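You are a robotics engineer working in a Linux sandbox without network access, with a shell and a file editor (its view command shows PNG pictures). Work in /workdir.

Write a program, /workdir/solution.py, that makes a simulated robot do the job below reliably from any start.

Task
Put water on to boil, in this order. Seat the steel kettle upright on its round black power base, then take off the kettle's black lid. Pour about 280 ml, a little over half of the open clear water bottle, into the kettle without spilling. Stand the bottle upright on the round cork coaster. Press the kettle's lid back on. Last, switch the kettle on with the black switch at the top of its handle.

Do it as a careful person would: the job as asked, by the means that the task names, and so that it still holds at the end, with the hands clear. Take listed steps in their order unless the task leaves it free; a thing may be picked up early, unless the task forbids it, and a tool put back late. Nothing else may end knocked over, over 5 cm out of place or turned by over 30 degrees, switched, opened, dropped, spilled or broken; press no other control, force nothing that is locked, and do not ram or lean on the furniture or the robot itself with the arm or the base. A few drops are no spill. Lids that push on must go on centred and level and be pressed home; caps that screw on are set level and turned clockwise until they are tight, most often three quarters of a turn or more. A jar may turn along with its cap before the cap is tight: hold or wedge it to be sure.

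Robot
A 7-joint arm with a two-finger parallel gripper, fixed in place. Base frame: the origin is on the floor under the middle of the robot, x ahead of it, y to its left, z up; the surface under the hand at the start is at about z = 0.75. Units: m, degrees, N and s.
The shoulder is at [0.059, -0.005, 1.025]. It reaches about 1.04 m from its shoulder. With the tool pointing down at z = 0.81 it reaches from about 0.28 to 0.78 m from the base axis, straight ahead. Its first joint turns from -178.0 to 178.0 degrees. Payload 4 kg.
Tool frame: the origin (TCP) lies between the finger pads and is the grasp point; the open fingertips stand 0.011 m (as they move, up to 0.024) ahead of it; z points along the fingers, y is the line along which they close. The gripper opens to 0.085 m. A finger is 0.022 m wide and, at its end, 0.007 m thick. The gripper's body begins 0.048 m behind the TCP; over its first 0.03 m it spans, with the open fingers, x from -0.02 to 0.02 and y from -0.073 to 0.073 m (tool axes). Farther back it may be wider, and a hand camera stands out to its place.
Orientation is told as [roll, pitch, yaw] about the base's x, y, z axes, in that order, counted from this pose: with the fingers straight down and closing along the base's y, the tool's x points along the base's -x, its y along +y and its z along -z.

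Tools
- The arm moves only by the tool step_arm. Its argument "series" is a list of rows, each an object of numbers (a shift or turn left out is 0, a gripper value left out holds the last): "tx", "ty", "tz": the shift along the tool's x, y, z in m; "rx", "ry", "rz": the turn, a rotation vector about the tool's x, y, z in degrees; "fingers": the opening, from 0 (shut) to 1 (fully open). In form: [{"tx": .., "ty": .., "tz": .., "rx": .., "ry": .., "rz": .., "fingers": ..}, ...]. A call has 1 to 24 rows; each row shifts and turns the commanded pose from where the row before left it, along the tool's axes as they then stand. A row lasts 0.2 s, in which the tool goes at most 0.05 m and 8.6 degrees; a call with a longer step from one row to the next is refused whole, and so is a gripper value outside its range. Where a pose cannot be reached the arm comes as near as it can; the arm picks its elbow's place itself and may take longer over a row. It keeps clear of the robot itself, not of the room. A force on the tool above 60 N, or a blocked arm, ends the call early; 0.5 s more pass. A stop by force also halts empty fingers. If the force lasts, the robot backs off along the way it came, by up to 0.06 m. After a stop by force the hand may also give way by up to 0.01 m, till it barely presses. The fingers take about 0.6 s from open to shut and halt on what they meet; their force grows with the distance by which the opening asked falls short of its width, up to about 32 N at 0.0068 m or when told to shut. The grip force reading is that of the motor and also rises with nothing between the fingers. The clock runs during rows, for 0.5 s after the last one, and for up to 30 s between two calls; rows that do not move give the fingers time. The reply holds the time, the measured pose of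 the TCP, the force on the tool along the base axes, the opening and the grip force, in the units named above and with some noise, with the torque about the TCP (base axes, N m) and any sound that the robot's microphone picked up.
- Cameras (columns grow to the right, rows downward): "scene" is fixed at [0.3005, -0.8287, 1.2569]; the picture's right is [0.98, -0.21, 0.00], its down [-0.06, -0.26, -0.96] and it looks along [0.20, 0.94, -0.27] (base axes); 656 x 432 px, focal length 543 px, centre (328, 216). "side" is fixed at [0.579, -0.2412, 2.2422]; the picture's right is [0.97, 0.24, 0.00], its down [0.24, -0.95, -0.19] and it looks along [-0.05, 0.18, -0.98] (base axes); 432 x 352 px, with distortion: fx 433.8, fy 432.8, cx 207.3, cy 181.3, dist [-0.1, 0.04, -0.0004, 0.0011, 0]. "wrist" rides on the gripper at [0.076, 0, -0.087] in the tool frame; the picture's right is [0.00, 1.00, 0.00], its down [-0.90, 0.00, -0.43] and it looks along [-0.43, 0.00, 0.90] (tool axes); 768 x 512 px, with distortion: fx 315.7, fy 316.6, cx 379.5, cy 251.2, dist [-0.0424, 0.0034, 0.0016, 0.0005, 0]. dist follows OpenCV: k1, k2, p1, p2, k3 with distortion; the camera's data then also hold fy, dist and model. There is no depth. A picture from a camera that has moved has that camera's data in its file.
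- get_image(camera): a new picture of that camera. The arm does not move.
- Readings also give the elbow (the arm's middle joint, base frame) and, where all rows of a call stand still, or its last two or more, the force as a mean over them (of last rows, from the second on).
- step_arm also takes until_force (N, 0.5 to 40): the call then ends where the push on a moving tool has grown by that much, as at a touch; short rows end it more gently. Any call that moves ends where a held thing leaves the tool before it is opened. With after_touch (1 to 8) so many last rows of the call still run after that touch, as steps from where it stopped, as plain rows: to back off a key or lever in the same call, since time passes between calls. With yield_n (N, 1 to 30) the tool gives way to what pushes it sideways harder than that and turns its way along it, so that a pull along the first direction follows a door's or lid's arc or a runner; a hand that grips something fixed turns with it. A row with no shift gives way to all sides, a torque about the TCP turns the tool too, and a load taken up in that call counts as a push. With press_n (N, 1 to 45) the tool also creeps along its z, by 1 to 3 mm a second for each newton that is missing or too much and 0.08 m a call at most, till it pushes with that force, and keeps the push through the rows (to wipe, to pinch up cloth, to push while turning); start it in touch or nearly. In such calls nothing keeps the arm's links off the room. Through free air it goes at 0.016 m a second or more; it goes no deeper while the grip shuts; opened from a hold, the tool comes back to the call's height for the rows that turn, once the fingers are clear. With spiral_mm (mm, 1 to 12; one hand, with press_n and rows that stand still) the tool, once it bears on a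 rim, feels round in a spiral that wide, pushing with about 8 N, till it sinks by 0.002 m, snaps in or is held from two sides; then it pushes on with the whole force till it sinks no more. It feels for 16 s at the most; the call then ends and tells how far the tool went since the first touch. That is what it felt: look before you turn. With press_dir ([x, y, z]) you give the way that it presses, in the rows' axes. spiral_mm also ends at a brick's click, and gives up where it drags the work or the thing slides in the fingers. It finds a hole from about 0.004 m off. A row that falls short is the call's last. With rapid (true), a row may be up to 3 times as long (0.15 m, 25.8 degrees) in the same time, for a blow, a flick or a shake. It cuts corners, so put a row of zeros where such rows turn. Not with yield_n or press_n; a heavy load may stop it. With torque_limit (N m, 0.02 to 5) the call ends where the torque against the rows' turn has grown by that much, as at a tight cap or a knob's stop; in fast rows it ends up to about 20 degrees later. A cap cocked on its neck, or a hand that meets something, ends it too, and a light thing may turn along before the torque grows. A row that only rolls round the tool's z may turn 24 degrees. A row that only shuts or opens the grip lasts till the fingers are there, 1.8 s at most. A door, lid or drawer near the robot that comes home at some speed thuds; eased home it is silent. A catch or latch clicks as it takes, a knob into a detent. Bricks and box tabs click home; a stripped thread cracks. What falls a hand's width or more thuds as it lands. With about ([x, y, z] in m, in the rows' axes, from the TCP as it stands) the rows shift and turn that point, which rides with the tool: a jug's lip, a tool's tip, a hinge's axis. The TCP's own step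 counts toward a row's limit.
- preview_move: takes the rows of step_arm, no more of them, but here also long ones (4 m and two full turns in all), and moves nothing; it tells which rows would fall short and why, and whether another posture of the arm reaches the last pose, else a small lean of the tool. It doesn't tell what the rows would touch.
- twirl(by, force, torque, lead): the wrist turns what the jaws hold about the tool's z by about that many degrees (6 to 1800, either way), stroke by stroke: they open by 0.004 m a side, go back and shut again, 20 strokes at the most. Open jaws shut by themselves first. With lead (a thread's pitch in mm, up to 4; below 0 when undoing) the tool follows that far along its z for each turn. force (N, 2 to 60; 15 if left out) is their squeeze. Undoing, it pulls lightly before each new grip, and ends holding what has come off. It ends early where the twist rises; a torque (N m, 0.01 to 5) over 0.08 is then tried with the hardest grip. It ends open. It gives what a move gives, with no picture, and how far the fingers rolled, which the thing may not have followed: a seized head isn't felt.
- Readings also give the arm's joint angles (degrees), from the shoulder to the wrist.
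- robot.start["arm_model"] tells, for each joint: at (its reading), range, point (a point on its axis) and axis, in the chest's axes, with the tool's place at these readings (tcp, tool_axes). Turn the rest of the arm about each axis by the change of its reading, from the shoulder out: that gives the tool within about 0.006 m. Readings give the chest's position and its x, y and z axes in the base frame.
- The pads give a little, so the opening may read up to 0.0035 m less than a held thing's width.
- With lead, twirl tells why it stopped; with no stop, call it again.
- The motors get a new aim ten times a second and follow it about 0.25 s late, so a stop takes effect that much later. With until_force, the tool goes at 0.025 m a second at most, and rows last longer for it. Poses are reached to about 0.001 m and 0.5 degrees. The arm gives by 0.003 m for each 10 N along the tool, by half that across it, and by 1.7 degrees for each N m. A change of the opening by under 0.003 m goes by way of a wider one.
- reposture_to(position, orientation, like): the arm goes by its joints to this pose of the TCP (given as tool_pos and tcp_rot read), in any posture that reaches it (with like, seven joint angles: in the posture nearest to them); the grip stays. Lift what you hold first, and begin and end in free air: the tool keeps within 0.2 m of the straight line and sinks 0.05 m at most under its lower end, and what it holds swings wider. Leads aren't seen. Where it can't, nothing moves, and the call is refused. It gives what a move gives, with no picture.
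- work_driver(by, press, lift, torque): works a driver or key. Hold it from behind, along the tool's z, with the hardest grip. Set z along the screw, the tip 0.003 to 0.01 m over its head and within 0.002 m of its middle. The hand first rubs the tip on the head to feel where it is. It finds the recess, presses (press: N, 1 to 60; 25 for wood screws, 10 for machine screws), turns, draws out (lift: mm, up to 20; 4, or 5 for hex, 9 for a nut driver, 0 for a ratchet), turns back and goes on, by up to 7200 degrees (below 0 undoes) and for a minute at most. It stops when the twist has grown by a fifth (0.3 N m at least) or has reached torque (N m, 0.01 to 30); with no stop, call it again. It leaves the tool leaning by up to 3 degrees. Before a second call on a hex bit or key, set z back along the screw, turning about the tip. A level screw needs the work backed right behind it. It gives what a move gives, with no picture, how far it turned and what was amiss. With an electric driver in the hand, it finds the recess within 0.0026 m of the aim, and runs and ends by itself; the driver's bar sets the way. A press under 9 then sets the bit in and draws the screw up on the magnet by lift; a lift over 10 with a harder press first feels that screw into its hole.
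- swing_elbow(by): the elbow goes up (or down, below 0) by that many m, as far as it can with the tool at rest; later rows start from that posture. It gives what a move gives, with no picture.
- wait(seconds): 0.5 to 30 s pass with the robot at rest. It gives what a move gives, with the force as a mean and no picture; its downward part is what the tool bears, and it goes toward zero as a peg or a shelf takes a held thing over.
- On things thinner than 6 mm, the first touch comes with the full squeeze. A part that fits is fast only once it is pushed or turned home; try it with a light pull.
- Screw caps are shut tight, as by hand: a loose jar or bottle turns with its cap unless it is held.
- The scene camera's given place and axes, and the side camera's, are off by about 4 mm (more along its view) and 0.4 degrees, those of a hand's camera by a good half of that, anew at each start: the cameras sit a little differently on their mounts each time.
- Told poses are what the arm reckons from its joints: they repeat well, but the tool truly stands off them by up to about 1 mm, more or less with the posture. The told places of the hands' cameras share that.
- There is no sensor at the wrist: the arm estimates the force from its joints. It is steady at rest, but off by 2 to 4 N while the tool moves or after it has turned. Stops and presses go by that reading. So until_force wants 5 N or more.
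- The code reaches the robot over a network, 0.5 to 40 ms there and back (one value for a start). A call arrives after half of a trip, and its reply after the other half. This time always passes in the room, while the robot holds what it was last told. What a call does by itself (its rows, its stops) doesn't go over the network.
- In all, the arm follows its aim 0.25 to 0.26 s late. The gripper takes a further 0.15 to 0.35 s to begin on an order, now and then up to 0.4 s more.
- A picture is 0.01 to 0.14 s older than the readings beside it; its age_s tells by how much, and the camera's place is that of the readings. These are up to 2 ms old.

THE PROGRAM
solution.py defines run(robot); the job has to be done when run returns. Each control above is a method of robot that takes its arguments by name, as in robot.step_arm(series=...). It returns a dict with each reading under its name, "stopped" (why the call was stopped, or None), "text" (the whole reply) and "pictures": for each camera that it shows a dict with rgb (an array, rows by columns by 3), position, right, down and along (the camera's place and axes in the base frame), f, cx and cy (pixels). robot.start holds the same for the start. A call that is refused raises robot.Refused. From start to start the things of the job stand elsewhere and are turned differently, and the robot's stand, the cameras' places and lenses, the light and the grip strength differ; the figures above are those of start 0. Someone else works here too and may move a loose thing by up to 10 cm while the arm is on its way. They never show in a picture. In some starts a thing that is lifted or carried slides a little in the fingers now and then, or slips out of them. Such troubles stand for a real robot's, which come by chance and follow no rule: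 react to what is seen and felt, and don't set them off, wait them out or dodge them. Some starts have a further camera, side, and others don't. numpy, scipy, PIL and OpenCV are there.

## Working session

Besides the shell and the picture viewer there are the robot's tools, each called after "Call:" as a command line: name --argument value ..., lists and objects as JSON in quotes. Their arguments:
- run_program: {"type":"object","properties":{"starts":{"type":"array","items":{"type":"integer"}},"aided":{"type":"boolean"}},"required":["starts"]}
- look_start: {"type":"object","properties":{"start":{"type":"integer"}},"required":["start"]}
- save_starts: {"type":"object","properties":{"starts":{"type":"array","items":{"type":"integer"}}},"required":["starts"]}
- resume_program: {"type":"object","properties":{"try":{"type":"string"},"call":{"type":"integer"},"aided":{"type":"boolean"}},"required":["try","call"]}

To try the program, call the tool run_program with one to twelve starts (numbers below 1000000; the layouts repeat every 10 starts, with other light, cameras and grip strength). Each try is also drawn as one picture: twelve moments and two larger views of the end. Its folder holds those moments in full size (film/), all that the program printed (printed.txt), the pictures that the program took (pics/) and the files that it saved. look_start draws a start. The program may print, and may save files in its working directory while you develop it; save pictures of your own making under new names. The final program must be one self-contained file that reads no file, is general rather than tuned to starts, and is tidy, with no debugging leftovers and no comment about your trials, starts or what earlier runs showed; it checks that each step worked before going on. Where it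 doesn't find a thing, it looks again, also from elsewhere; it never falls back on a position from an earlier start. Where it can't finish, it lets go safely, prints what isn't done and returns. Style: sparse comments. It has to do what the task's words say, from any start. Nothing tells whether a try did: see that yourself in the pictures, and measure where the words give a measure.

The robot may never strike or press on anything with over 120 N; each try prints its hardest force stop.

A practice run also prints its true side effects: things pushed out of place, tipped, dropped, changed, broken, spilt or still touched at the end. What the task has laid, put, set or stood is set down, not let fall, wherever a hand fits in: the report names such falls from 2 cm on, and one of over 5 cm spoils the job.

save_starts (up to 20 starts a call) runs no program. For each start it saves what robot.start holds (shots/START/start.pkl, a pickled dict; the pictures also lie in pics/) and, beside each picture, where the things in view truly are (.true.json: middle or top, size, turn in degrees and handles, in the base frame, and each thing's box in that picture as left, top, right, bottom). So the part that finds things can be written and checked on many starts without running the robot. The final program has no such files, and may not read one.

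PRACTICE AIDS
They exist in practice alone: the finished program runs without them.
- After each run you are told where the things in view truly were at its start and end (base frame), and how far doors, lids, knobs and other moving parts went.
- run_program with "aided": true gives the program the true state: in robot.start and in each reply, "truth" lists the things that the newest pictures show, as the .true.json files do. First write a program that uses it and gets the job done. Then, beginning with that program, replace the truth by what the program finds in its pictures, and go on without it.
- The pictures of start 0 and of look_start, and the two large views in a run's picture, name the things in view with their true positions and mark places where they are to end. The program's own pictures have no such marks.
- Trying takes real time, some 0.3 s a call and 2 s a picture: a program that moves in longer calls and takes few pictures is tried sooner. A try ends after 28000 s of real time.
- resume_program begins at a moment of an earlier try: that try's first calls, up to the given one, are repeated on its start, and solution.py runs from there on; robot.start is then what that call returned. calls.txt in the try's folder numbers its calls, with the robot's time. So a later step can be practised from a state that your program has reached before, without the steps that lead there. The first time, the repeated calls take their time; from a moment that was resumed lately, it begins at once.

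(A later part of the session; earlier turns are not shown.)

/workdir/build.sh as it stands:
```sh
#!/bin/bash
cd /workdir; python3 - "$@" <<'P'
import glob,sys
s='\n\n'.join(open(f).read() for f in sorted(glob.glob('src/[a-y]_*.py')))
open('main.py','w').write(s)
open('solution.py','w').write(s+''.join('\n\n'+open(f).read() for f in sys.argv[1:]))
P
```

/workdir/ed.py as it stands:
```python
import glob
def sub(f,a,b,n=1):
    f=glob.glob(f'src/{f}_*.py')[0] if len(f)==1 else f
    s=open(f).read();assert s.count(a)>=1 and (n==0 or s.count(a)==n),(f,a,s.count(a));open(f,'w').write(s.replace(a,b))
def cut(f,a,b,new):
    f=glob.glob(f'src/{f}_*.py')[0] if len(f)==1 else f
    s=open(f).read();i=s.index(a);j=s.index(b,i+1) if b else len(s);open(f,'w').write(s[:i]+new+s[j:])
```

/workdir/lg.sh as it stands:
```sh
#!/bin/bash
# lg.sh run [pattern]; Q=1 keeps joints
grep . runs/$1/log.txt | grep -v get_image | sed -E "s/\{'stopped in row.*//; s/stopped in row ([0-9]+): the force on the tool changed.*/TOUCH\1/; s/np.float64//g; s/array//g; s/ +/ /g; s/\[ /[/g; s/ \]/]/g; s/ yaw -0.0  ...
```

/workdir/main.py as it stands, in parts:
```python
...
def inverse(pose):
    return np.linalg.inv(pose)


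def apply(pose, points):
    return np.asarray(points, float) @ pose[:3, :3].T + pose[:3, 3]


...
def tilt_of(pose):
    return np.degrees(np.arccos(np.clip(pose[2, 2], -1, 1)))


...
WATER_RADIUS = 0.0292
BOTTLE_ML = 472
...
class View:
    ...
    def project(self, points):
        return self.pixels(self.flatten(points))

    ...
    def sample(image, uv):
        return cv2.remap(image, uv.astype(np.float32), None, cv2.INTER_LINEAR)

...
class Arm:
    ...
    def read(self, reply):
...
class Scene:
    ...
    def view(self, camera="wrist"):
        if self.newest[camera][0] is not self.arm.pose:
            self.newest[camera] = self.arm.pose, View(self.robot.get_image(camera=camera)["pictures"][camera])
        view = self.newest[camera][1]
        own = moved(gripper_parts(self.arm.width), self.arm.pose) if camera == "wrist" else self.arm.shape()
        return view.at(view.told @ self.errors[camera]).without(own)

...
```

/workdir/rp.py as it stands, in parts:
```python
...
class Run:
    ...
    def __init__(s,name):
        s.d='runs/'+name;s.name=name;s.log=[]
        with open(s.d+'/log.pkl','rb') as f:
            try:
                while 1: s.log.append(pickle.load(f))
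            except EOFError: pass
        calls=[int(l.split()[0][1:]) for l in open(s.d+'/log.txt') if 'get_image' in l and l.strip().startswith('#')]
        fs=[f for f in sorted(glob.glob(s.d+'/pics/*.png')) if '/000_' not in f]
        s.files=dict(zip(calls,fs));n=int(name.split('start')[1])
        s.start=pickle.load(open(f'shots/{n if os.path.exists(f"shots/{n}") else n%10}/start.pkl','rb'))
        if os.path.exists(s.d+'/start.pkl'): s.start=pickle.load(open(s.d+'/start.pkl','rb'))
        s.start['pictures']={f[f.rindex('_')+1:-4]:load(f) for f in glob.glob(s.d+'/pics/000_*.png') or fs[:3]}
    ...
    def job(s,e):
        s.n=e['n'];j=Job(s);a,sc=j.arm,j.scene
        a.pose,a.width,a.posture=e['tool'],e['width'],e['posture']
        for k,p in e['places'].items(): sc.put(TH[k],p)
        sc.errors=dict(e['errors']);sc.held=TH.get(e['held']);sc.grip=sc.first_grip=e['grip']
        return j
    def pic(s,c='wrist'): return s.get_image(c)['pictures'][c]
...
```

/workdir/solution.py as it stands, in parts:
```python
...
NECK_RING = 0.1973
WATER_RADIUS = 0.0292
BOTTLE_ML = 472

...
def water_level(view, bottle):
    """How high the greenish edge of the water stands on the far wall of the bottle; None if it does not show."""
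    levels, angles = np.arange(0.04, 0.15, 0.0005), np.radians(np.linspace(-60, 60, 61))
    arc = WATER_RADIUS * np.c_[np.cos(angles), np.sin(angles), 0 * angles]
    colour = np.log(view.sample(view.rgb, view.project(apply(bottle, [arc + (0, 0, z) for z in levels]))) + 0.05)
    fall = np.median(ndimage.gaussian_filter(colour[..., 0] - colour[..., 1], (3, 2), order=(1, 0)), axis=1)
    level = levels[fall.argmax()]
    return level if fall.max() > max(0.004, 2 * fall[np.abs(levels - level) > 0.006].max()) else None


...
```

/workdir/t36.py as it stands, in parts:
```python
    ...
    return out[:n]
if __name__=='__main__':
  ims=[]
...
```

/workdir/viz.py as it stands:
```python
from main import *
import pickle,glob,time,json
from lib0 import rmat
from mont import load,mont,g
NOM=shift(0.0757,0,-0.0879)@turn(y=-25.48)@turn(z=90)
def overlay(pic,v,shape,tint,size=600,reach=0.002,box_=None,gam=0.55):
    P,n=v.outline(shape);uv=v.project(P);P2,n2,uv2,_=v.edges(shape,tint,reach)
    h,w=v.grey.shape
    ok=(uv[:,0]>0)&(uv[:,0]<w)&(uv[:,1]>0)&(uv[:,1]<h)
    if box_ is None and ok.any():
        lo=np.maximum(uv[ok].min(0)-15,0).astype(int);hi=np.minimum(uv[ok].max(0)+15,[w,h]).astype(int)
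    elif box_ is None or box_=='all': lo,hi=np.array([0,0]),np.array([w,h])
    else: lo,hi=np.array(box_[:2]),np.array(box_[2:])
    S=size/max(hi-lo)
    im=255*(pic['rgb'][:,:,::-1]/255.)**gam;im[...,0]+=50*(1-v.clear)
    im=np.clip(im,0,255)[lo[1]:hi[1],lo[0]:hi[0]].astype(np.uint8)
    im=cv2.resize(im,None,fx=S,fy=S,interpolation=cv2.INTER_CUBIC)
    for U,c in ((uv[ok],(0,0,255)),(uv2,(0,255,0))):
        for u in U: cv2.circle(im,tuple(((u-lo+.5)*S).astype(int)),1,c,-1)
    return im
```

Call:
run_program --starts '[170,171,172,173,174,175,176,177,178,179,161,164]' --aided true

```text
start 170: the program ran to its end; ended at 307 s after 196 calls; force stops 0; side effects: none; picture: runs/058_start170/film.png
truly, at the start (base frame, m): steel kettle middle [0.661, 0.225, 0.839], turned 20.0 degrees; kettle base top [0.557, 0.003, 0.763], turned -155.0 degrees; water bottle middle [0.695, -0.211, 0.854], turned -24.0 degrees; coaster top [0.39, -0.017, 0.756], turned 99.0 degrees; kettle switch middle [0.723, 0.248, 0.93], turned to 0.0 degrees (shut 0.0, open 14.0); coaster middle [0.39, -0.017, 0.753], turned 99.0 degrees; kettle lid middle [0.637, 0.217, 0.912], turned 20.0 degrees
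truly, at the end (base frame, m): steel kettle middle [0.574, -0.017, 0.852], turned -45.0 degrees; water bottle middle [0.389, -0.017, 0.86], turned 66.0 degrees; coaster top [0.39, -0.017, 0.756], turned 99.0 degrees; kettle switch middle [0.621, -0.063, 0.939], turned to 14.0 degrees (shut 0.0, open 14.0); kettle lid middle [0.557, 0.001, 0.925], turned -45.0 degrees
truly, parts that move: kettle switch turns from 0 (shut) to 14 (open) degrees: 0 at the start, 0 to 14 on the way, 14 at the end
About 293 ml are poured.
END t 306.9 calls 196 switch 14.0

start 171: the program ran to its end; ended at 295 s after 192 calls; force stops 0; side effects: none; picture: runs/058_start171/film.png
truly, at the start (base frame, m): steel kettle middle [0.557, 0.095, 0.839], turned 148.0 degrees; kettle base top [0.833, 0.102, 0.763], turned 167.0 degrees; water bottle middle [0.689, -0.306, 0.854], turned -54.0 degrees; coaster top [0.296, 0.047, 0.756], turned -152.0 degrees; kettle switch middle [0.501, 0.13, 0.93], turned to 0.0 degrees (shut 0.0, open 14.0); kettle lid middle [0.578, 0.081, 0.912], turned 148.0 degrees; coaster middle [0.296, 0.047, 0.753], turned -152.0 degrees
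truly, at the end (base frame, m): steel kettle middle [0.806, 0.11, 0.852], turned 165.0 degrees; water bottle middle [0.296, 0.046, 0.86], turned 53.0 degrees; coaster top [0.296, 0.047, 0.756], turned -152.0 degrees; kettle switch middle [0.743, 0.127, 0.939], turned to 14.0 degrees (shut 0.0, open 14.0); kettle lid middle [0.83, 0.104, 0.925], turned 165.0 degrees; kettle base middle [0.834, 0.102, 0.761], turned -116.0 degrees; white curtain middle [0.999, 0.086, 1.351], its own corners [[0.984, 0.437, 0.752], [1.069, -0.299, 0.751], [1.021, -0.213, 1.964], [0.979, 0.399, 1.965]], 5% lying open; kettle cord middle [0.919, -0.035, 0.76]; white tray middle [0.726, 0.429, 0.758], turned -88.0 degrees; face cloth middle [0.724, 0.442, 0.764], its own corners [[0.589, 0.396, 0.773], [0.591, 0.487, 0.773], [0.853, 0.486, 0.77], [0.85, 0.394, 0.767]], 36% lying open
truly, parts that move: kettle switch turns from 0 (shut) to 14 (open) degrees: 0 at the start, 0 to 14 on the way, 14 at the end; cutlery drawer slides from 0 (shut) to 310 (open) mm: 0 at the start, 0 to 0 on the way, 0 at the end
About 276 ml are poured.
END t 295.0 calls 192 switch 14.0

start 172: the program ran to its end; ended at 267 s after 180 calls; force stops 0; side effects: none; picture: runs/058_start172/film.png
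truly, at the start (base frame, m): steel kettle middle [0.472, 0.077, 0.839], turned 51.0 degrees; kettle base top [0.654, 0.001, 0.763], turned 81.0 degrees; water bottle middle [0.73, -0.296, 0.854], turned 161.0 degrees; coaster top [0.296, -0.026, 0.756], turned -11.0 degrees; kettle switch middle [0.513, 0.129, 0.93], turned to 0.0 degrees (shut 0.0, open 14.0); kettle lid middle [0.456, 0.058, 0.912], turned 51.0 degrees
truly, at the end (base frame, m): steel kettle middle [0.66, 0.025, 0.852], turned 75.0 degrees; water bottle middle [0.297, -0.026, 0.86], turned 87.0 degrees; coaster top [0.296, -0.026, 0.756], turned -11.0 degrees; kettle switch middle [0.677, 0.089, 0.939], turned to 14.0 degrees (shut 0.0, open 14.0); kettle lid middle [0.654, 0.001, 0.925], turned 75.0 degrees; kettle base middle [0.654, 0.0, 0.761], turned 158.0 degrees; kettle cord middle [0.779, -0.034, 0.776]; white curtain middle [0.949, 0.036, 1.351], its own corners [[0.934, 0.387, 0.752], [1.019, -0.349, 0.751], [0.971, -0.263, 1.964], [0.929, 0.349, 1.965]], 5% lying open; white tray middle [0.676, 0.379, 0.758], turned -88.0 degrees; face cloth middle [0.674, 0.392, 0.764], its own corners [[0.539, 0.346, 0.773], [0.541, 0.437, 0.773], [0.803, 0.436, 0.77], [0.8, 0.344, 0.767]], 36% lying open
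truly, parts that move: kettle switch turns from 0 (shut) to 14 (open) degrees: 0 at the start, 0 to 14 on the way, 14 at the end
About 282 ml are poured.
END t 267.0 calls 180 switch 14.0

start 173: the program ran to its end; ended at 281 s after 186 calls; force stops 0; side effects: none; picture: runs/058_start173/film.png
truly, at the start (base frame, m): steel kettle middle [0.56, 0.127, 0.839], turned 90.0 degrees; kettle base top [0.714, 0.091, 0.763], turned 166.0 degrees; water bottle middle [0.645, -0.14, 0.854], turned -72.0 degrees; coaster top [0.442, -0.242, 0.756], turned -70.0 degrees; kettle switch middle [0.56, 0.193, 0.93], turned to 0.0 degrees (shut 0.0, open 14.0)
truly, at the end (base frame, m): steel kettle middle [0.69, 0.097, 0.852], turned 165.0 degrees; water bottle middle [0.441, -0.239, 0.86], turned 168.0 degrees; coaster top [0.442, -0.242, 0.756], turned -70.0 degrees; kettle switch middle [0.626, 0.114, 0.939], turned to 14.0 degrees (shut 0.0, open 14.0); kettle lid middle [0.714, 0.091, 0.925], turned 165.0 degrees; kettle base middle [0.714, 0.091, 0.761], turned -117.0 degrees; white tray middle [0.726, 0.379, 0.758], turned -88.0 degrees; face cloth middle [0.724, 0.392, 0.764], its own corners [[0.589, 0.346, 0.773], [0.591, 0.437, 0.773], [0.853, 0.436, 0.77], [0.85, 0.344, 0.767]], 36% lying open; kettle cord middle [0.84, -0.086, 0.769]
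truly, parts that move: kettle switch turns from 0 (shut) to 14 (open) degrees: 0 at the start, 0 to 14 on the way, 14 at the end; cutlery drawer slides from 0 (shut) to 310 (open) mm: 0 at the start, 0 to 0 on the way, 0 at the end
About 283 ml are poured.
END t 281.3 calls 186 switch 14.0

start 174: the program ran to its end; ended at 268 s after 179 calls; force stops 0; side effects: none; picture: runs/058_start174/film.png
truly, at the start (base frame, m): steel kettle middle [0.644, 0.242, 0.839], turned 85.0 degrees; kettle base top [0.668, -0.015, 0.763], turned -20.0 degrees; water bottle middle [0.649, -0.271, 0.854], turned 173.0 degrees; coaster top [0.298, -0.078, 0.756], turned -96.0 degrees; kettle switch middle [0.65, 0.308, 0.93], turned to 0.0 degrees (shut 0.0, open 14.0); kettle lid middle [0.642, 0.217, 0.912], turned 85.0 degrees; coaster middle [0.298, -0.078, 0.753], turned -96.0 degrees
truly, at the end (base frame, m): steel kettle middle [0.68, 0.008, 0.852], turned 60.0 degrees; water bottle middle [0.298, -0.071, 0.86], turned 128.0 degrees; coaster top [0.298, -0.078, 0.756], turned -96.0 degrees; kettle switch middle [0.713, 0.065, 0.939], turned to 14.0 degrees (shut 0.0, open 14.0); kettle lid middle [0.668, -0.014, 0.925], turned 61.0 degrees; kettle base middle [0.668, -0.015, 0.761], turned 57.0 degrees; kettle cord middle [0.856, 0.019, 0.76]; white curtain middle [0.949, 0.136, 1.351], its own corners [[0.934, 0.487, 0.752], [1.019, -0.249, 0.751], [0.971, -0.163, 1.964], [0.929, 0.449, 1.965]], 5% lying open; socket lead middle [0.975, -0.127, 0.865]; bottle cap middle [0.59, -0.16, 0.757], turned -90.0 degrees
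truly, parts that move: kettle switch turns from 0 (shut) to 14 (open) degrees: 0 at the start, 0 to 14 on the way, 14 at the end; sundries drawer slides from 0 (shut) to 310 (open) mm: 0 at the start, 0 to 0 on the way, 0 at the end
About 299 ml are poured.
END t 268.1 calls 179 switch 14.0

start 175: the program ran to its end; ended at 291 s after 187 calls; force stops 0; side effects: none; picture: runs/058_start175/film.png
truly, at the start (base frame, m): steel kettle middle [0.545, 0.243, 0.839], turned 151.0 degrees; kettle base top [0.805, -0.001, 0.763], turned 5.0 degrees; water bottle middle [0.771, -0.349, 0.854], turned 27.0 degrees; coaster top [0.389, -0.191, 0.756], turned -153.0 degrees; kettle switch middle [0.487, 0.275, 0.93], turned to 0.0 degrees (shut 0.0, open 14.0); kettle lid middle [0.567, 0.231, 0.912], turned 151.0 degrees
truly, at the end (base frame, m): steel kettle middle [0.779, 0.008, 0.852], turned 165.0 degrees; water bottle middle [0.391, -0.193, 0.86], turned -29.0 degrees; coaster top [0.389, -0.191, 0.756], turned -153.0 degrees; kettle switch middle [0.715, 0.025, 0.939], turned to 14.0 degrees (shut 0.0, open 14.0); kettle lid middle [0.803, 0.001, 0.925], turned 165.0 degrees; kettle base middle [0.805, -0.001, 0.761], turned 82.0 degrees; kettle cord middle [0.94, 0.017, 0.76]; bottle cap middle [0.64, -0.21, 0.757], turned -90.0 degrees; white curtain middle [0.999, 0.086, 1.351], its own corners [[0.984, 0.437, 0.752], [1.069, -0.299, 0.751], [1.021, -0.213, 1.964], [0.979, 0.399, 1.965]], 5% lying open
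truly, parts that move: kettle switch turns from 0 (shut) to 14 (open) degrees: 0 at the start, 0 to 14 on the way, 14 at the end; cutlery drawer slides from 0 (shut) to 310 (open) mm: 0 at the start, 0 to 0 on the way, 0 at the end
About 286 ml are poured.
END t 291.3 calls 187 switch 14.0

start 176: the program ran to its end; ended at 284 s after 186 calls; force stops 0; side effects: none; picture: runs/058_start176/film.png
truly, at the start (base frame, m): steel kettle middle [0.51, 0.177, 0.839], turned 90.0 degrees; kettle base top [0.654, 0.196, 0.763], turned 150.0 degrees; water bottle middle [0.569, -0.049, 0.854], turned 132.0 degrees; coaster top [0.375, 0.012, 0.756], turned -156.0 degrees; kettle switch middle [0.51, 0.243, 0.93], turned to 0.0 degrees (shut 0.0, open 14.0); kettle lid middle [0.51, 0.152, 0.912], turned 90.0 degrees; coaster middle [0.375, 0.012, 0.753], turned -156.0 degrees
truly, at the end (base frame, m): steel kettle middle [0.628, 0.201, 0.852], turned 165.0 degrees; water bottle middle [0.376, 0.014, 0.86], turned 103.0 degrees; coaster top [0.375, 0.012, 0.756], turned -155.0 degrees; kettle switch middle [0.564, 0.218, 0.939], turned to 14.0 degrees (shut 0.0, open 14.0); kettle lid middle [0.652, 0.194, 0.925], turned 165.0 degrees; kettle base middle [0.654, 0.196, 0.761], turned -133.0 degrees; white tray middle [0.676, 0.429, 0.758], turned -88.0 degrees; face cloth middle [0.674, 0.442, 0.764], its own corners [[0.539, 0.396, 0.773], [0.541, 0.487, 0.773], [0.803, 0.486, 0.77], [0.8, 0.394, 0.767]], 36% lying open; coaster middle [0.375, 0.012, 0.753], turned -155.0 degrees; kettle cord middle [0.773, -0.004, 0.776]
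truly, parts that move: kettle switch turns from 0 (shut) to 14 (open) degrees: 0 at the start, 0 to 14 on the way, 14 at the end
About 284 ml are poured.
END t 283.9 calls 186 switch 14.0

start 177: the program ran to its end; ended at 289 s after 183 calls; force stops 0; side effects: none; picture: runs/058_start177/film.png
truly, at the start (base frame, m): steel kettle middle [0.47, 0.264, 0.839], turned 40.0 degrees; kettle base top [0.744, 0.02, 0.763], turned 99.0 degrees; water bottle middle [0.664, -0.299, 0.854], turned -86.0 degrees; coaster top [0.313, -0.086, 0.756], turned -166.0 degrees; kettle switch middle [0.521, 0.307, 0.93], turned to 0.0 degrees (shut 0.0, open 14.0); coaster middle [0.313, -0.086, 0.753], turned -166.0 degrees; mug middle [0.515, -0.3, 0.797], turned -125.0 degrees; kettle lid middle [0.451, 0.248, 0.912], turned 40.0 degrees
truly, at the end (base frame, m): steel kettle middle [0.763, 0.0, 0.852], turned -45.0 degrees; water bottle middle [0.313, -0.086, 0.86], turned -103.0 degrees; coaster top [0.313, -0.086, 0.756], turned -166.0 degrees; kettle switch middle [0.81, -0.047, 0.939], turned to 14.0 degrees (shut 0.0, open 14.0); kettle lid middle [0.745, 0.017, 0.925], turned -45.0 degrees; kettle cord middle [0.834, -0.011, 0.76]; kettle base middle [0.744, 0.02, 0.761], turned 176.0 degrees; white curtain middle [0.949, 0.136, 1.351], its own corners [[0.934, 0.487, 0.752], [1.019, -0.249, 0.751], [0.971, -0.163, 1.964], [0.929, 0.449, 1.965]], 5% lying open; bottle cap middle [0.59, -0.16, 0.757], turned -90.0 degrees
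truly, parts that move: kettle switch turns from 0 (shut) to 14 (open) degrees: 0 at the start, 0 to 14 on the way, 14 at the end; sundries drawer slides from 0 (shut) to 310 (open) mm: 0 at the start, 0 to 0 on the way, 0 at the end
About 282 ml are poured.
END t 288.6 calls 183 switch 14.0

start 178: the program ran to its end; ended at 304 s after 203 calls; force stops 0; side effects: none; picture: runs/058_start178/film.png
truly, at the start (base frame, m): steel kettle middle [0.616, 0.09, 0.839], turned 149.0 degrees; kettle base top [0.806, -0.034, 0.763], turned 10.0 degrees; water bottle middle [0.541, -0.118, 0.854], turned -108.0 degrees; coaster top [0.353, -0.279, 0.756], turned 153.0 degrees; kettle switch middle [0.56, 0.124, 0.93], turned to 0.0 degrees (shut 0.0, open 14.0); kettle lid middle [0.638, 0.077, 0.912], turned 149.0 degrees
truly, at the end (base frame, m): steel kettle middle [0.784, -0.047, 0.852], turned -151.0 degrees; water bottle middle [0.358, -0.276, 0.86], turned -119.0 degrees; coaster top [0.353, -0.279, 0.756], turned 153.0 degrees; kettle switch middle [0.726, -0.08, 0.939], turned to 14.0 degrees (shut 0.0, open 14.0); kettle lid middle [0.805, -0.035, 0.925], turned -151.0 degrees; kettle base middle [0.806, -0.034, 0.761], turned 87.0 degrees; socket lead middle [0.975, -0.227, 0.865]; kettle cord middle [0.916, -0.023, 0.76]; bottle cap middle [0.59, -0.26, 0.757], turned -90.0 degrees; white curtain middle [0.949, 0.036, 1.351], its own corners [[0.934, 0.387, 0.752], [1.019, -0.349, 0.751], [0.971, -0.263, 1.964], [0.929, 0.349, 1.965]], 5% lying open; kettle plug middle [0.968, -0.222, 0.781], turned -90.0 degrees
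truly, parts that move: kettle switch turns from 0 (shut) to 14 (open) degrees: 0 at the start, 0 to 14 on the way, 14 at the end; cutlery drawer slides from 0 (shut) to 310 (open) mm: 0 at the start, 0 to 0 on the way, 0 at the end; sundries drawer slides from 0 (shut) to 310 (open) mm: 0 at the start, 0 to 0 on the way, 0 at the end
The water's level does not show; the amount is judged by the bottle's tilt.
END t 303.5 calls 203 switch 14.0

start 179: the program ran to its end; ended at 271 s after 180 calls; force stops 0; side effects: none; picture: runs/058_start179/film.png
truly, at the start (base frame, m): steel kettle middle [0.602, 0.217, 0.839], turned 93.0 degrees; kettle base top [0.754, -0.004, 0.763], turned 105.0 degrees; water bottle middle [0.75, -0.208, 0.854], turned -138.0 degrees; coaster top [0.301, -0.099, 0.756], turned -85.0 degrees; kettle switch middle [0.598, 0.283, 0.93], turned to 0.0 degrees (shut 0.0, open 14.0); kettle lid middle [0.603, 0.192, 0.912], turned 93.0 degrees; coaster middle [0.301, -0.099, 0.753], turned -85.0 degrees
truly, at the end (base frame, m): steel kettle middle [0.726, -0.005, 0.852], turned -180.0 degrees; water bottle middle [0.304, -0.099, 0.86], turned 102.0 degrees; coaster top [0.301, -0.099, 0.756], turned -84.0 degrees; kettle switch middle [0.661, -0.005, 0.939], turned to 14.0 degrees (shut 0.0, open 14.0); kettle lid middle [0.752, -0.005, 0.925], turned 180.0 degrees; kettle base middle [0.754, -0.004, 0.761], turned -178.0 degrees; kettle cord middle [0.821, 0.016, 0.765]; bottle cap middle [0.59, -0.16, 0.757], turned -90.0 degrees; mug middle [0.515, -0.3, 0.797], turned -125.0 degrees; white curtain middle [0.949, 0.136, 1.351], its own corners [[0.934, 0.487, 0.752], [1.019, -0.249, 0.751],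 [0.971, -0.163, 1.964], [0.929, 0.449, 1.965]], 5% lying open
truly, parts that move: kettle switch turns from 0 (shut) to 14 (open) degrees: 0 at the start, 0 to 14 on the way, 14 at the end; cutlery drawer slides from 0 (shut) to 310 (open) mm: 0 at the start, 0 to 0 on the way, 0 at the end; sundries drawer slides from 0 (shut) to 310 (open) mm: 0 at the start, 0 to 0 on the way, 0 at the end
About 282 ml are poured.
END t 270.6 calls 180 switch 14.0

start 161: the program ran to its end; ended at 289 s after 190 calls; force stops 0; side effects: none; picture: runs/058_start161/film.png
truly, at the start (base frame, m): steel kettle middle [0.557, 0.095, 0.839], turned 148.0 degrees; kettle base top [0.833, 0.102, 0.763], turned 167.0 degrees; water bottle middle [0.689, -0.306, 0.854], turned -54.0 degrees; coaster top [0.296, 0.047, 0.756], turned -152.0 degrees; kettle switch middle [0.501, 0.13, 0.93], turned to 0.0 degrees (shut 0.0, open 14.0); kettle lid middle [0.578, 0.081, 0.912], turned 148.0 degrees; coaster middle [0.296, 0.047, 0.753], turned -152.0 degrees
truly, at the end (base frame, m): steel kettle middle [0.807, 0.11, 0.852], turned 165.0 degrees; water bottle middle [0.297, 0.047, 0.86], turned 52.0 degrees; coaster top [0.296, 0.046, 0.756], turned -152.0 degrees; kettle switch middle [0.743, 0.127, 0.939], turned to 14.0 degrees (shut 0.0, open 14.0); kettle lid middle [0.831, 0.104, 0.925], turned 165.0 degrees; kettle base middle [0.833, 0.102, 0.761], turned -116.0 degrees; white curtain middle [0.999, 0.086, 1.351], its own corners [[0.984, 0.437, 0.752], [1.069, -0.299, 0.751], [1.021, -0.213, 1.964], [0.979, 0.399, 1.965]], 5% lying open; kettle cord middle [0.918, -0.035, 0.76]; white tray middle [0.726, 0.429, 0.758], turned -88.0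 degrees; face cloth middle [0.724, 0.442, 0.764], its own corners [[0.589, 0.396, 0.773], [0.591, 0.487, 0.773], [0.853, 0.486, 0.77], [0.85, 0.394, 0.767]], 36% lying open
truly, parts that move: kettle switch turns from 0 (shut) to 14 (open) degrees: 0 at the start, 0 to 14 on the way, 14 at the end; cutlery drawer slides from 0 (shut) to 310 (open) mm: 0 at the start, 0 to 0 on the way, 0 at the end
About 263 ml are poured.
END t 289.0 calls 190 switch 14.0

start 164: the program ran to its end; ended at 265 s after 174 calls; force stops 0; side effects: none; picture: runs/058_start164/film.png
truly, at the start (base frame, m): steel kettle middle [0.644, 0.242, 0.839], turned 85.0 degrees; kettle base top [0.668, -0.015, 0.763], turned -20.0 degrees; water bottle middle [0.649, -0.271, 0.854], turned 173.0 degrees; coaster top [0.298, -0.078, 0.756], turned -96.0 degrees; kettle switch middle [0.65, 0.308, 0.93], turned to 0.0 degrees (shut 0.0, open 14.0); coaster middle [0.298, -0.078, 0.753], turned -96.0 degrees; kettle lid middle [0.642, 0.217, 0.912], turned 85.0 degrees
truly, at the end (base frame, m): steel kettle middle [0.679, 0.008, 0.852], turned 59.0 degrees; water bottle middle [0.296, -0.078, 0.86], turned 128.0 degrees; coaster top [0.298, -0.078, 0.756], turned -96.0 degrees; kettle switch middle [0.713, 0.065, 0.939], turned to 14.0 degrees (shut 0.0, open 14.0); kettle lid middle [0.666, -0.013, 0.925], turned 59.0 degrees; kettle base middle [0.668, -0.015, 0.761], turned 57.0 degrees; kettle cord middle [0.856, 0.019, 0.76]; white curtain middle [0.949, 0.136, 1.351], its own corners [[0.934, 0.487, 0.752], [1.019, -0.249, 0.751], [0.971, -0.162, 1.964], [0.929, 0.449, 1.965]], 5% lying open; socket lead middle [0.975, -0.127, 0.865]; bottle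 cap middle [0.59, -0.16, 0.757], turned -90.0 degrees
truly, parts that move: kettle switch turns from 0 (shut) to 14 (open) degrees: 0 at the start, 0 to 14 on the way, 14 at the end
About 289 ml are poured.
END t 264.7 calls 174 switch 14.0
```

```bash
cd /workdir && cat > t49.py <<'P'
from rp import *
import pickle
def levelviews(name):
    r=Run(name);L=open(r.d+'/log.txt').read();es=[e for e in r.log if e['thing']=='bottle' and e['kind']=='grip']
    k=max(i for i,e in enumerate(es) if tilt_of(e['tool']@inverse(e['grip']))>80);out=[]
    for e in es[k+1:]:
        nx=r.log[[id(x) for x in r.log].index(id(e))+1]
        j=r.job(e);v=j.scene.view();est=e['tool']@inverse(nx['grip'] if nx['grip'] is not None else e['grip']);out.append((v,est,r.pic()))
    return out
def strip(view,bottle):
    levels, angles = np.arange(0.04, 0.15, 0.0005), np.radians(np.linspace(-60, 60, 61))
    arc = WATER_RADIUS * np.c_[np.cos(angles), np.sin(angles), 0 * angles]
    return levels,np.log(view.sample(view.rgb, view.project(apply(bottle, [arc + (0, 0, z) for z in levels]))) + 0.05)
if __name__=='__main__':
  rows=[]
  for name in sys.argv[1:]:
    ims=[]
    for v,est,p in levelviews(name)[:3]:
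        lv,c=strip(v,est);d=c[...,0]-c[...,1]
        fall = np.median(ndimage.gaussian_filter(d, (3, 2), order=(1, 0)), axis=1);l=lv[fall.argmax()]
        print(name,round(l,4),fall.max().round(4),fall[np.abs(lv-l)>.006].max().round(4))
        ims+=[cv2.resize(np.asarray(p['rgb'])[100:500,230:530,::-1],(225,300)),cv2.resize(cv2.cvtColor(np.clip(128+(d-np.median(d))*1200,0,255).astype(np.uint8)[::-1],cv2.COLOR_GRAY2BGR),(100,300))]
    rows.append(np.hstack(ims))
  cv2.imwrite('v/a.png',np.vstack(rows))
P
python3 t49.py 058_start178 028_start135
```

```text
058_start178 0.059 0.0023 0.0015
058_start178 0.0635 0.0034 0.0009
058_start178 0.0655 0.0035 0.001
028_start135 0.0995 0.0077 0.0069
028_start135 0.067 0.0086 0.0007
028_start135 0.0655 0.0109 0.0069
```

View /workdir/v/a.png

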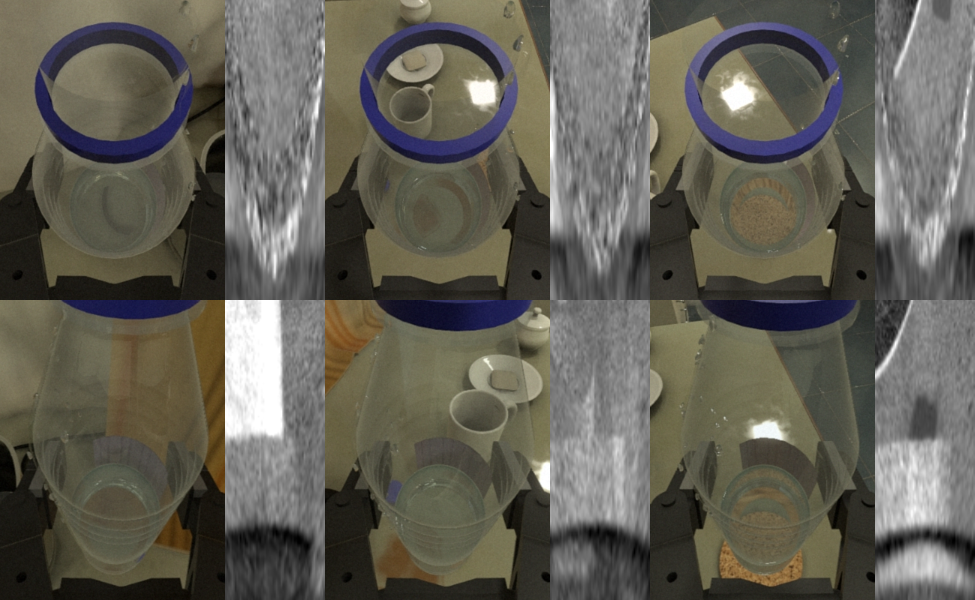

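```bash
cd /workdir && ./lg.sh 058_start178 'grip bottle' | sed -E 's/\[1v[^]]*\]//' | cut -c1-110; cat > t50.py <<'P'
from t49 import *
for d in sorted(sum((glob.glob(f'runs/{a}*') for a in sys.argv[1:]),[])):
    out=[]
    for v,est,p in levelviews(d[5:])[:3]:
        lv,c=strip(v,est);fall = np.median(ndimage.gaussian_filter(c[...,0]-c[...,1], (3, 2), order=(1, 0)), axis=1)
        m=np.abs(lv-.1)<.006;lab=(lv[m][fall[m].argmax()],fall[m].max());fall[m]=0;l=lv[fall.argmax()]
        out.append(f"{BOTTLE_ML-1e6*np.pi*WATER_RADIUS**2*l:.0f}:{fall.max()*1e3:.1f}/{fall[np.abs(lv-l)>.006].max()*1e3:.1f}"+(f"(L{lab[0]*1e3:.0f})" if lab[1]>.003 else ''))
    print(d[-3:],*out,end=' | ')
P
python3 t50.py 028 029 057 058
```

```text
 grip bottle  slid [-1.2 .2 .8] rot [-. -. .] tilt .3 ERR [-.4 -2.2 -1.5] tt 0
 grip bottle  slid [-1.2 .2 .9] rot [.3 .3 .] tilt .7 ERR [-.8 -1.7 -1.3] tt 0
 grip bottle  slid [-1. .2 4.1] rot [.4 -4.5 -.] tilt 5.1 ERR [2.7 -1.2 -1.4] tt 4
 grip bottle  slid [-1. .2 3.9] rot [-.3 -4.6 -.] tilt 39.3 ERR [2.4 -.1 -1.] tt 39
 grip bottle  slid [-1. .2 4.6] rot [-1.1 -4.5 -.1] tilt 87.3 ERR [3.5 .8 .] tt 88
 grip bottle  slid [-.6 .3 10.4] rot [.1 -8. .] tilt 4.0 ERR [4.4 -2.1 -1.8] tt 2
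 grip bottle  slid [-.6 .3 10.1] rot [-.4 -7.6 -.] tilt .6 ERR [-.2 -4.7 -1.5] tt 2
 grip bottle  slid [-.6 .3 10.] rot [-.5 -7.5 -.] tilt 1.0 ERR [-2.5 -3.9 -1.5] tt 2
 grip bottle  slid [-.6 .3 10.] rot [-.5 -7.6 -.] tilt .9 ERR [-2.5 -4. -1.6] tt 2
 grip bottle  slid [-.6 .3 10.5] rot [-.7 -7.7 -.] tilt .2 ERR [-2.1 -4. -1.2] tt 2
 grip bottle  slid [-.6 .3 10.] rot [-.6 -7.3 -.] tilt .1 ERR [-2.2 -3.3 -1.3] tt 1
 grip bottle  slid [-.6 .3 10.4] rot [-.7 -7.2 -.] tilt .2 ERR [-2.2 -3.9 -2.2] tt 1
120 280:4.0/0.5 286:5.2/0.5 280:6.7/4.6 | 127 297:6.9/0.6 301:5.3/0.5 301:5.9/0.5 | 131 272:5.8/0.6 271:7.3/0.4 341:6.9/6.7 | 132 284:8.3/0.5 286:9.5/1.3 291:7.9/3.7 | Traceback (most recent call last):
  File "/workdir/t50.py", line 4, in <module>
    for v,est,p in levelviews(d[5:])[:3]:
                   ~~~~~~~~~~^^^^^^^
  File "/workdir/t49.py", line 5, in levelviews
    k=max(i for i,e in enumerate(es) if tilt_of(e['tool']@inverse(e['grip']))>80);out=[]
ValueError: max() iterable argument is empty
```

```bash
cd /workdir && sed -i "s/^    out=\[\]$/    out=[]\n    if '== close_kettle' not in open(d+'\/log.txt').read(): continue/" t50.py && python3 t50.py 028 029 057 058
```

```text
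120 280:4.0/0.5 286:5.2/0.5 280:6.7/4.6 | 127 297:6.9/0.6 301:5.3/0.5 301:5.9/0.5 | 131 272:5.8/0.6 271:7.3/0.4 341:6.9/6.7 | 132 284:8.3/0.5 286:9.5/1.3 291:7.9/3.7 | 134 293:7.7/0.4 290:8.0/0.5 290:6.8/1.0 | 135 293:6.9/0.7(L100) 293:8.6/0.7 297:10.9/6.9 | 136 282:8.2/0.7 298:8.6/0.6 299:9.2/3.0 | 138 282:5.4/0.4 284:9.2/0.3 283:9.2/0.7 | 139 279:14.3/0.9 278:5.9/0.5 279:6.9/2.9 | 120 272:4.5/0.4 272:4.6/0.6 270:6.5/6.2 | 127 276:6.9/1.2 286:4.2/0.4 282:3.0/2.0 | 133 272:6.2/0.5 268:6.4/0.5 267:7.9/7.2 | 139 280:14.4/0.6 325:5.5/1.1 331:4.9/1.3 | 141 283:5.4/0.7 293:7.3/0.4 353:6.1/6.0 | 142 274:6.8/0.5 267:8.9/1.2 264:7.7/6.8 | 144 284:6.8/1.1 279:7.3/0.6 280:7.0/6.6 | 145 266:2.2/0.9 267:7.0/0.3 270:9.6/0.8 | 146 260:5.0/0.3 264:5.7/0.6 267:7.1/6.4 | 148 297:6.1/0.5 299:7.9/0.4 298:7.3/0.7 | 160 294:9.0/0.5 295:9.1/0.8 297:9.0/0.9 | 162 298:5.3/1.0 294:7.1/1.6 294:7.3/1.2 | 163 327:4.8/1.0 334:5.3/0.9 333:5.7/1.6 | 165 262:6.0/0.9 267:10.1/1.7 266:10.4/0.6 | 167 309:6.0/0.3 305:6.9/0.3 309:6.1/0.4 | 161 263:6.3/0.6 259:7.3/0.5 264:6.2/6.1 | 164 289:6.8/0.6 287:6.6/0.4 287:7.4/5.9 | 170 293:4.2/0.6 291:3.9/1.0 283:5.8/4.8 | 171 276:6.1/0.5 274:7.6/0.4 271:7.7/6.0 | 172 282:6.9/0.6 280:8.4/1.2 279:6.9/6.3 | 173 283:6.7/0.5 289:6.0/0.5 284:5.9/3.8 | 174 293:4.0/0.4 299:7.3/0.5 299:7.5/1.1 | 175 286:6.5/0.7 284:7.6/0.6 287:9.0/6.1 | 176 284:7.1/0.7 275:8.5/0.7 270:7.5/5.4 | 177 282:7.0/1.5 276:7.2/0.3 274:7.4/6.7 | 178 314:2.3/1.5 302:3.4/0.9 297:3.5/1.0 | 179 282:6.4/1.0 282:6.8/0.4 286:3.3/1.6 | 
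```

```bash
cd /workdir && python3 - <<'P'
from ed import *
sub('c','''    level = levels[fall.argmax()]
    return level if fall.max() > max(0.004,''','''    fall[np.abs(levels - LABEL_TOP) < 0.006] = 0
    level = levels[fall.argmax()]
    return level if fall.max() > max(0.0025,''')
sub('b','WATER_RADIUS = 0.0292\n','LABEL_TOP = 0.1\nWATER_RADIUS = 0.0292\n')
P
./build.sh && python3 -c "import solution" && grep -nE "truth|open\(|pickle|DEBUG|start [0-9]|trial|earlier run" solution.py; cp -r src src_bak9; cp solution.py sol_059.py
```

```text
382:        def misses(trial):
383:            change = posed(trial) @ inverse(now)
```

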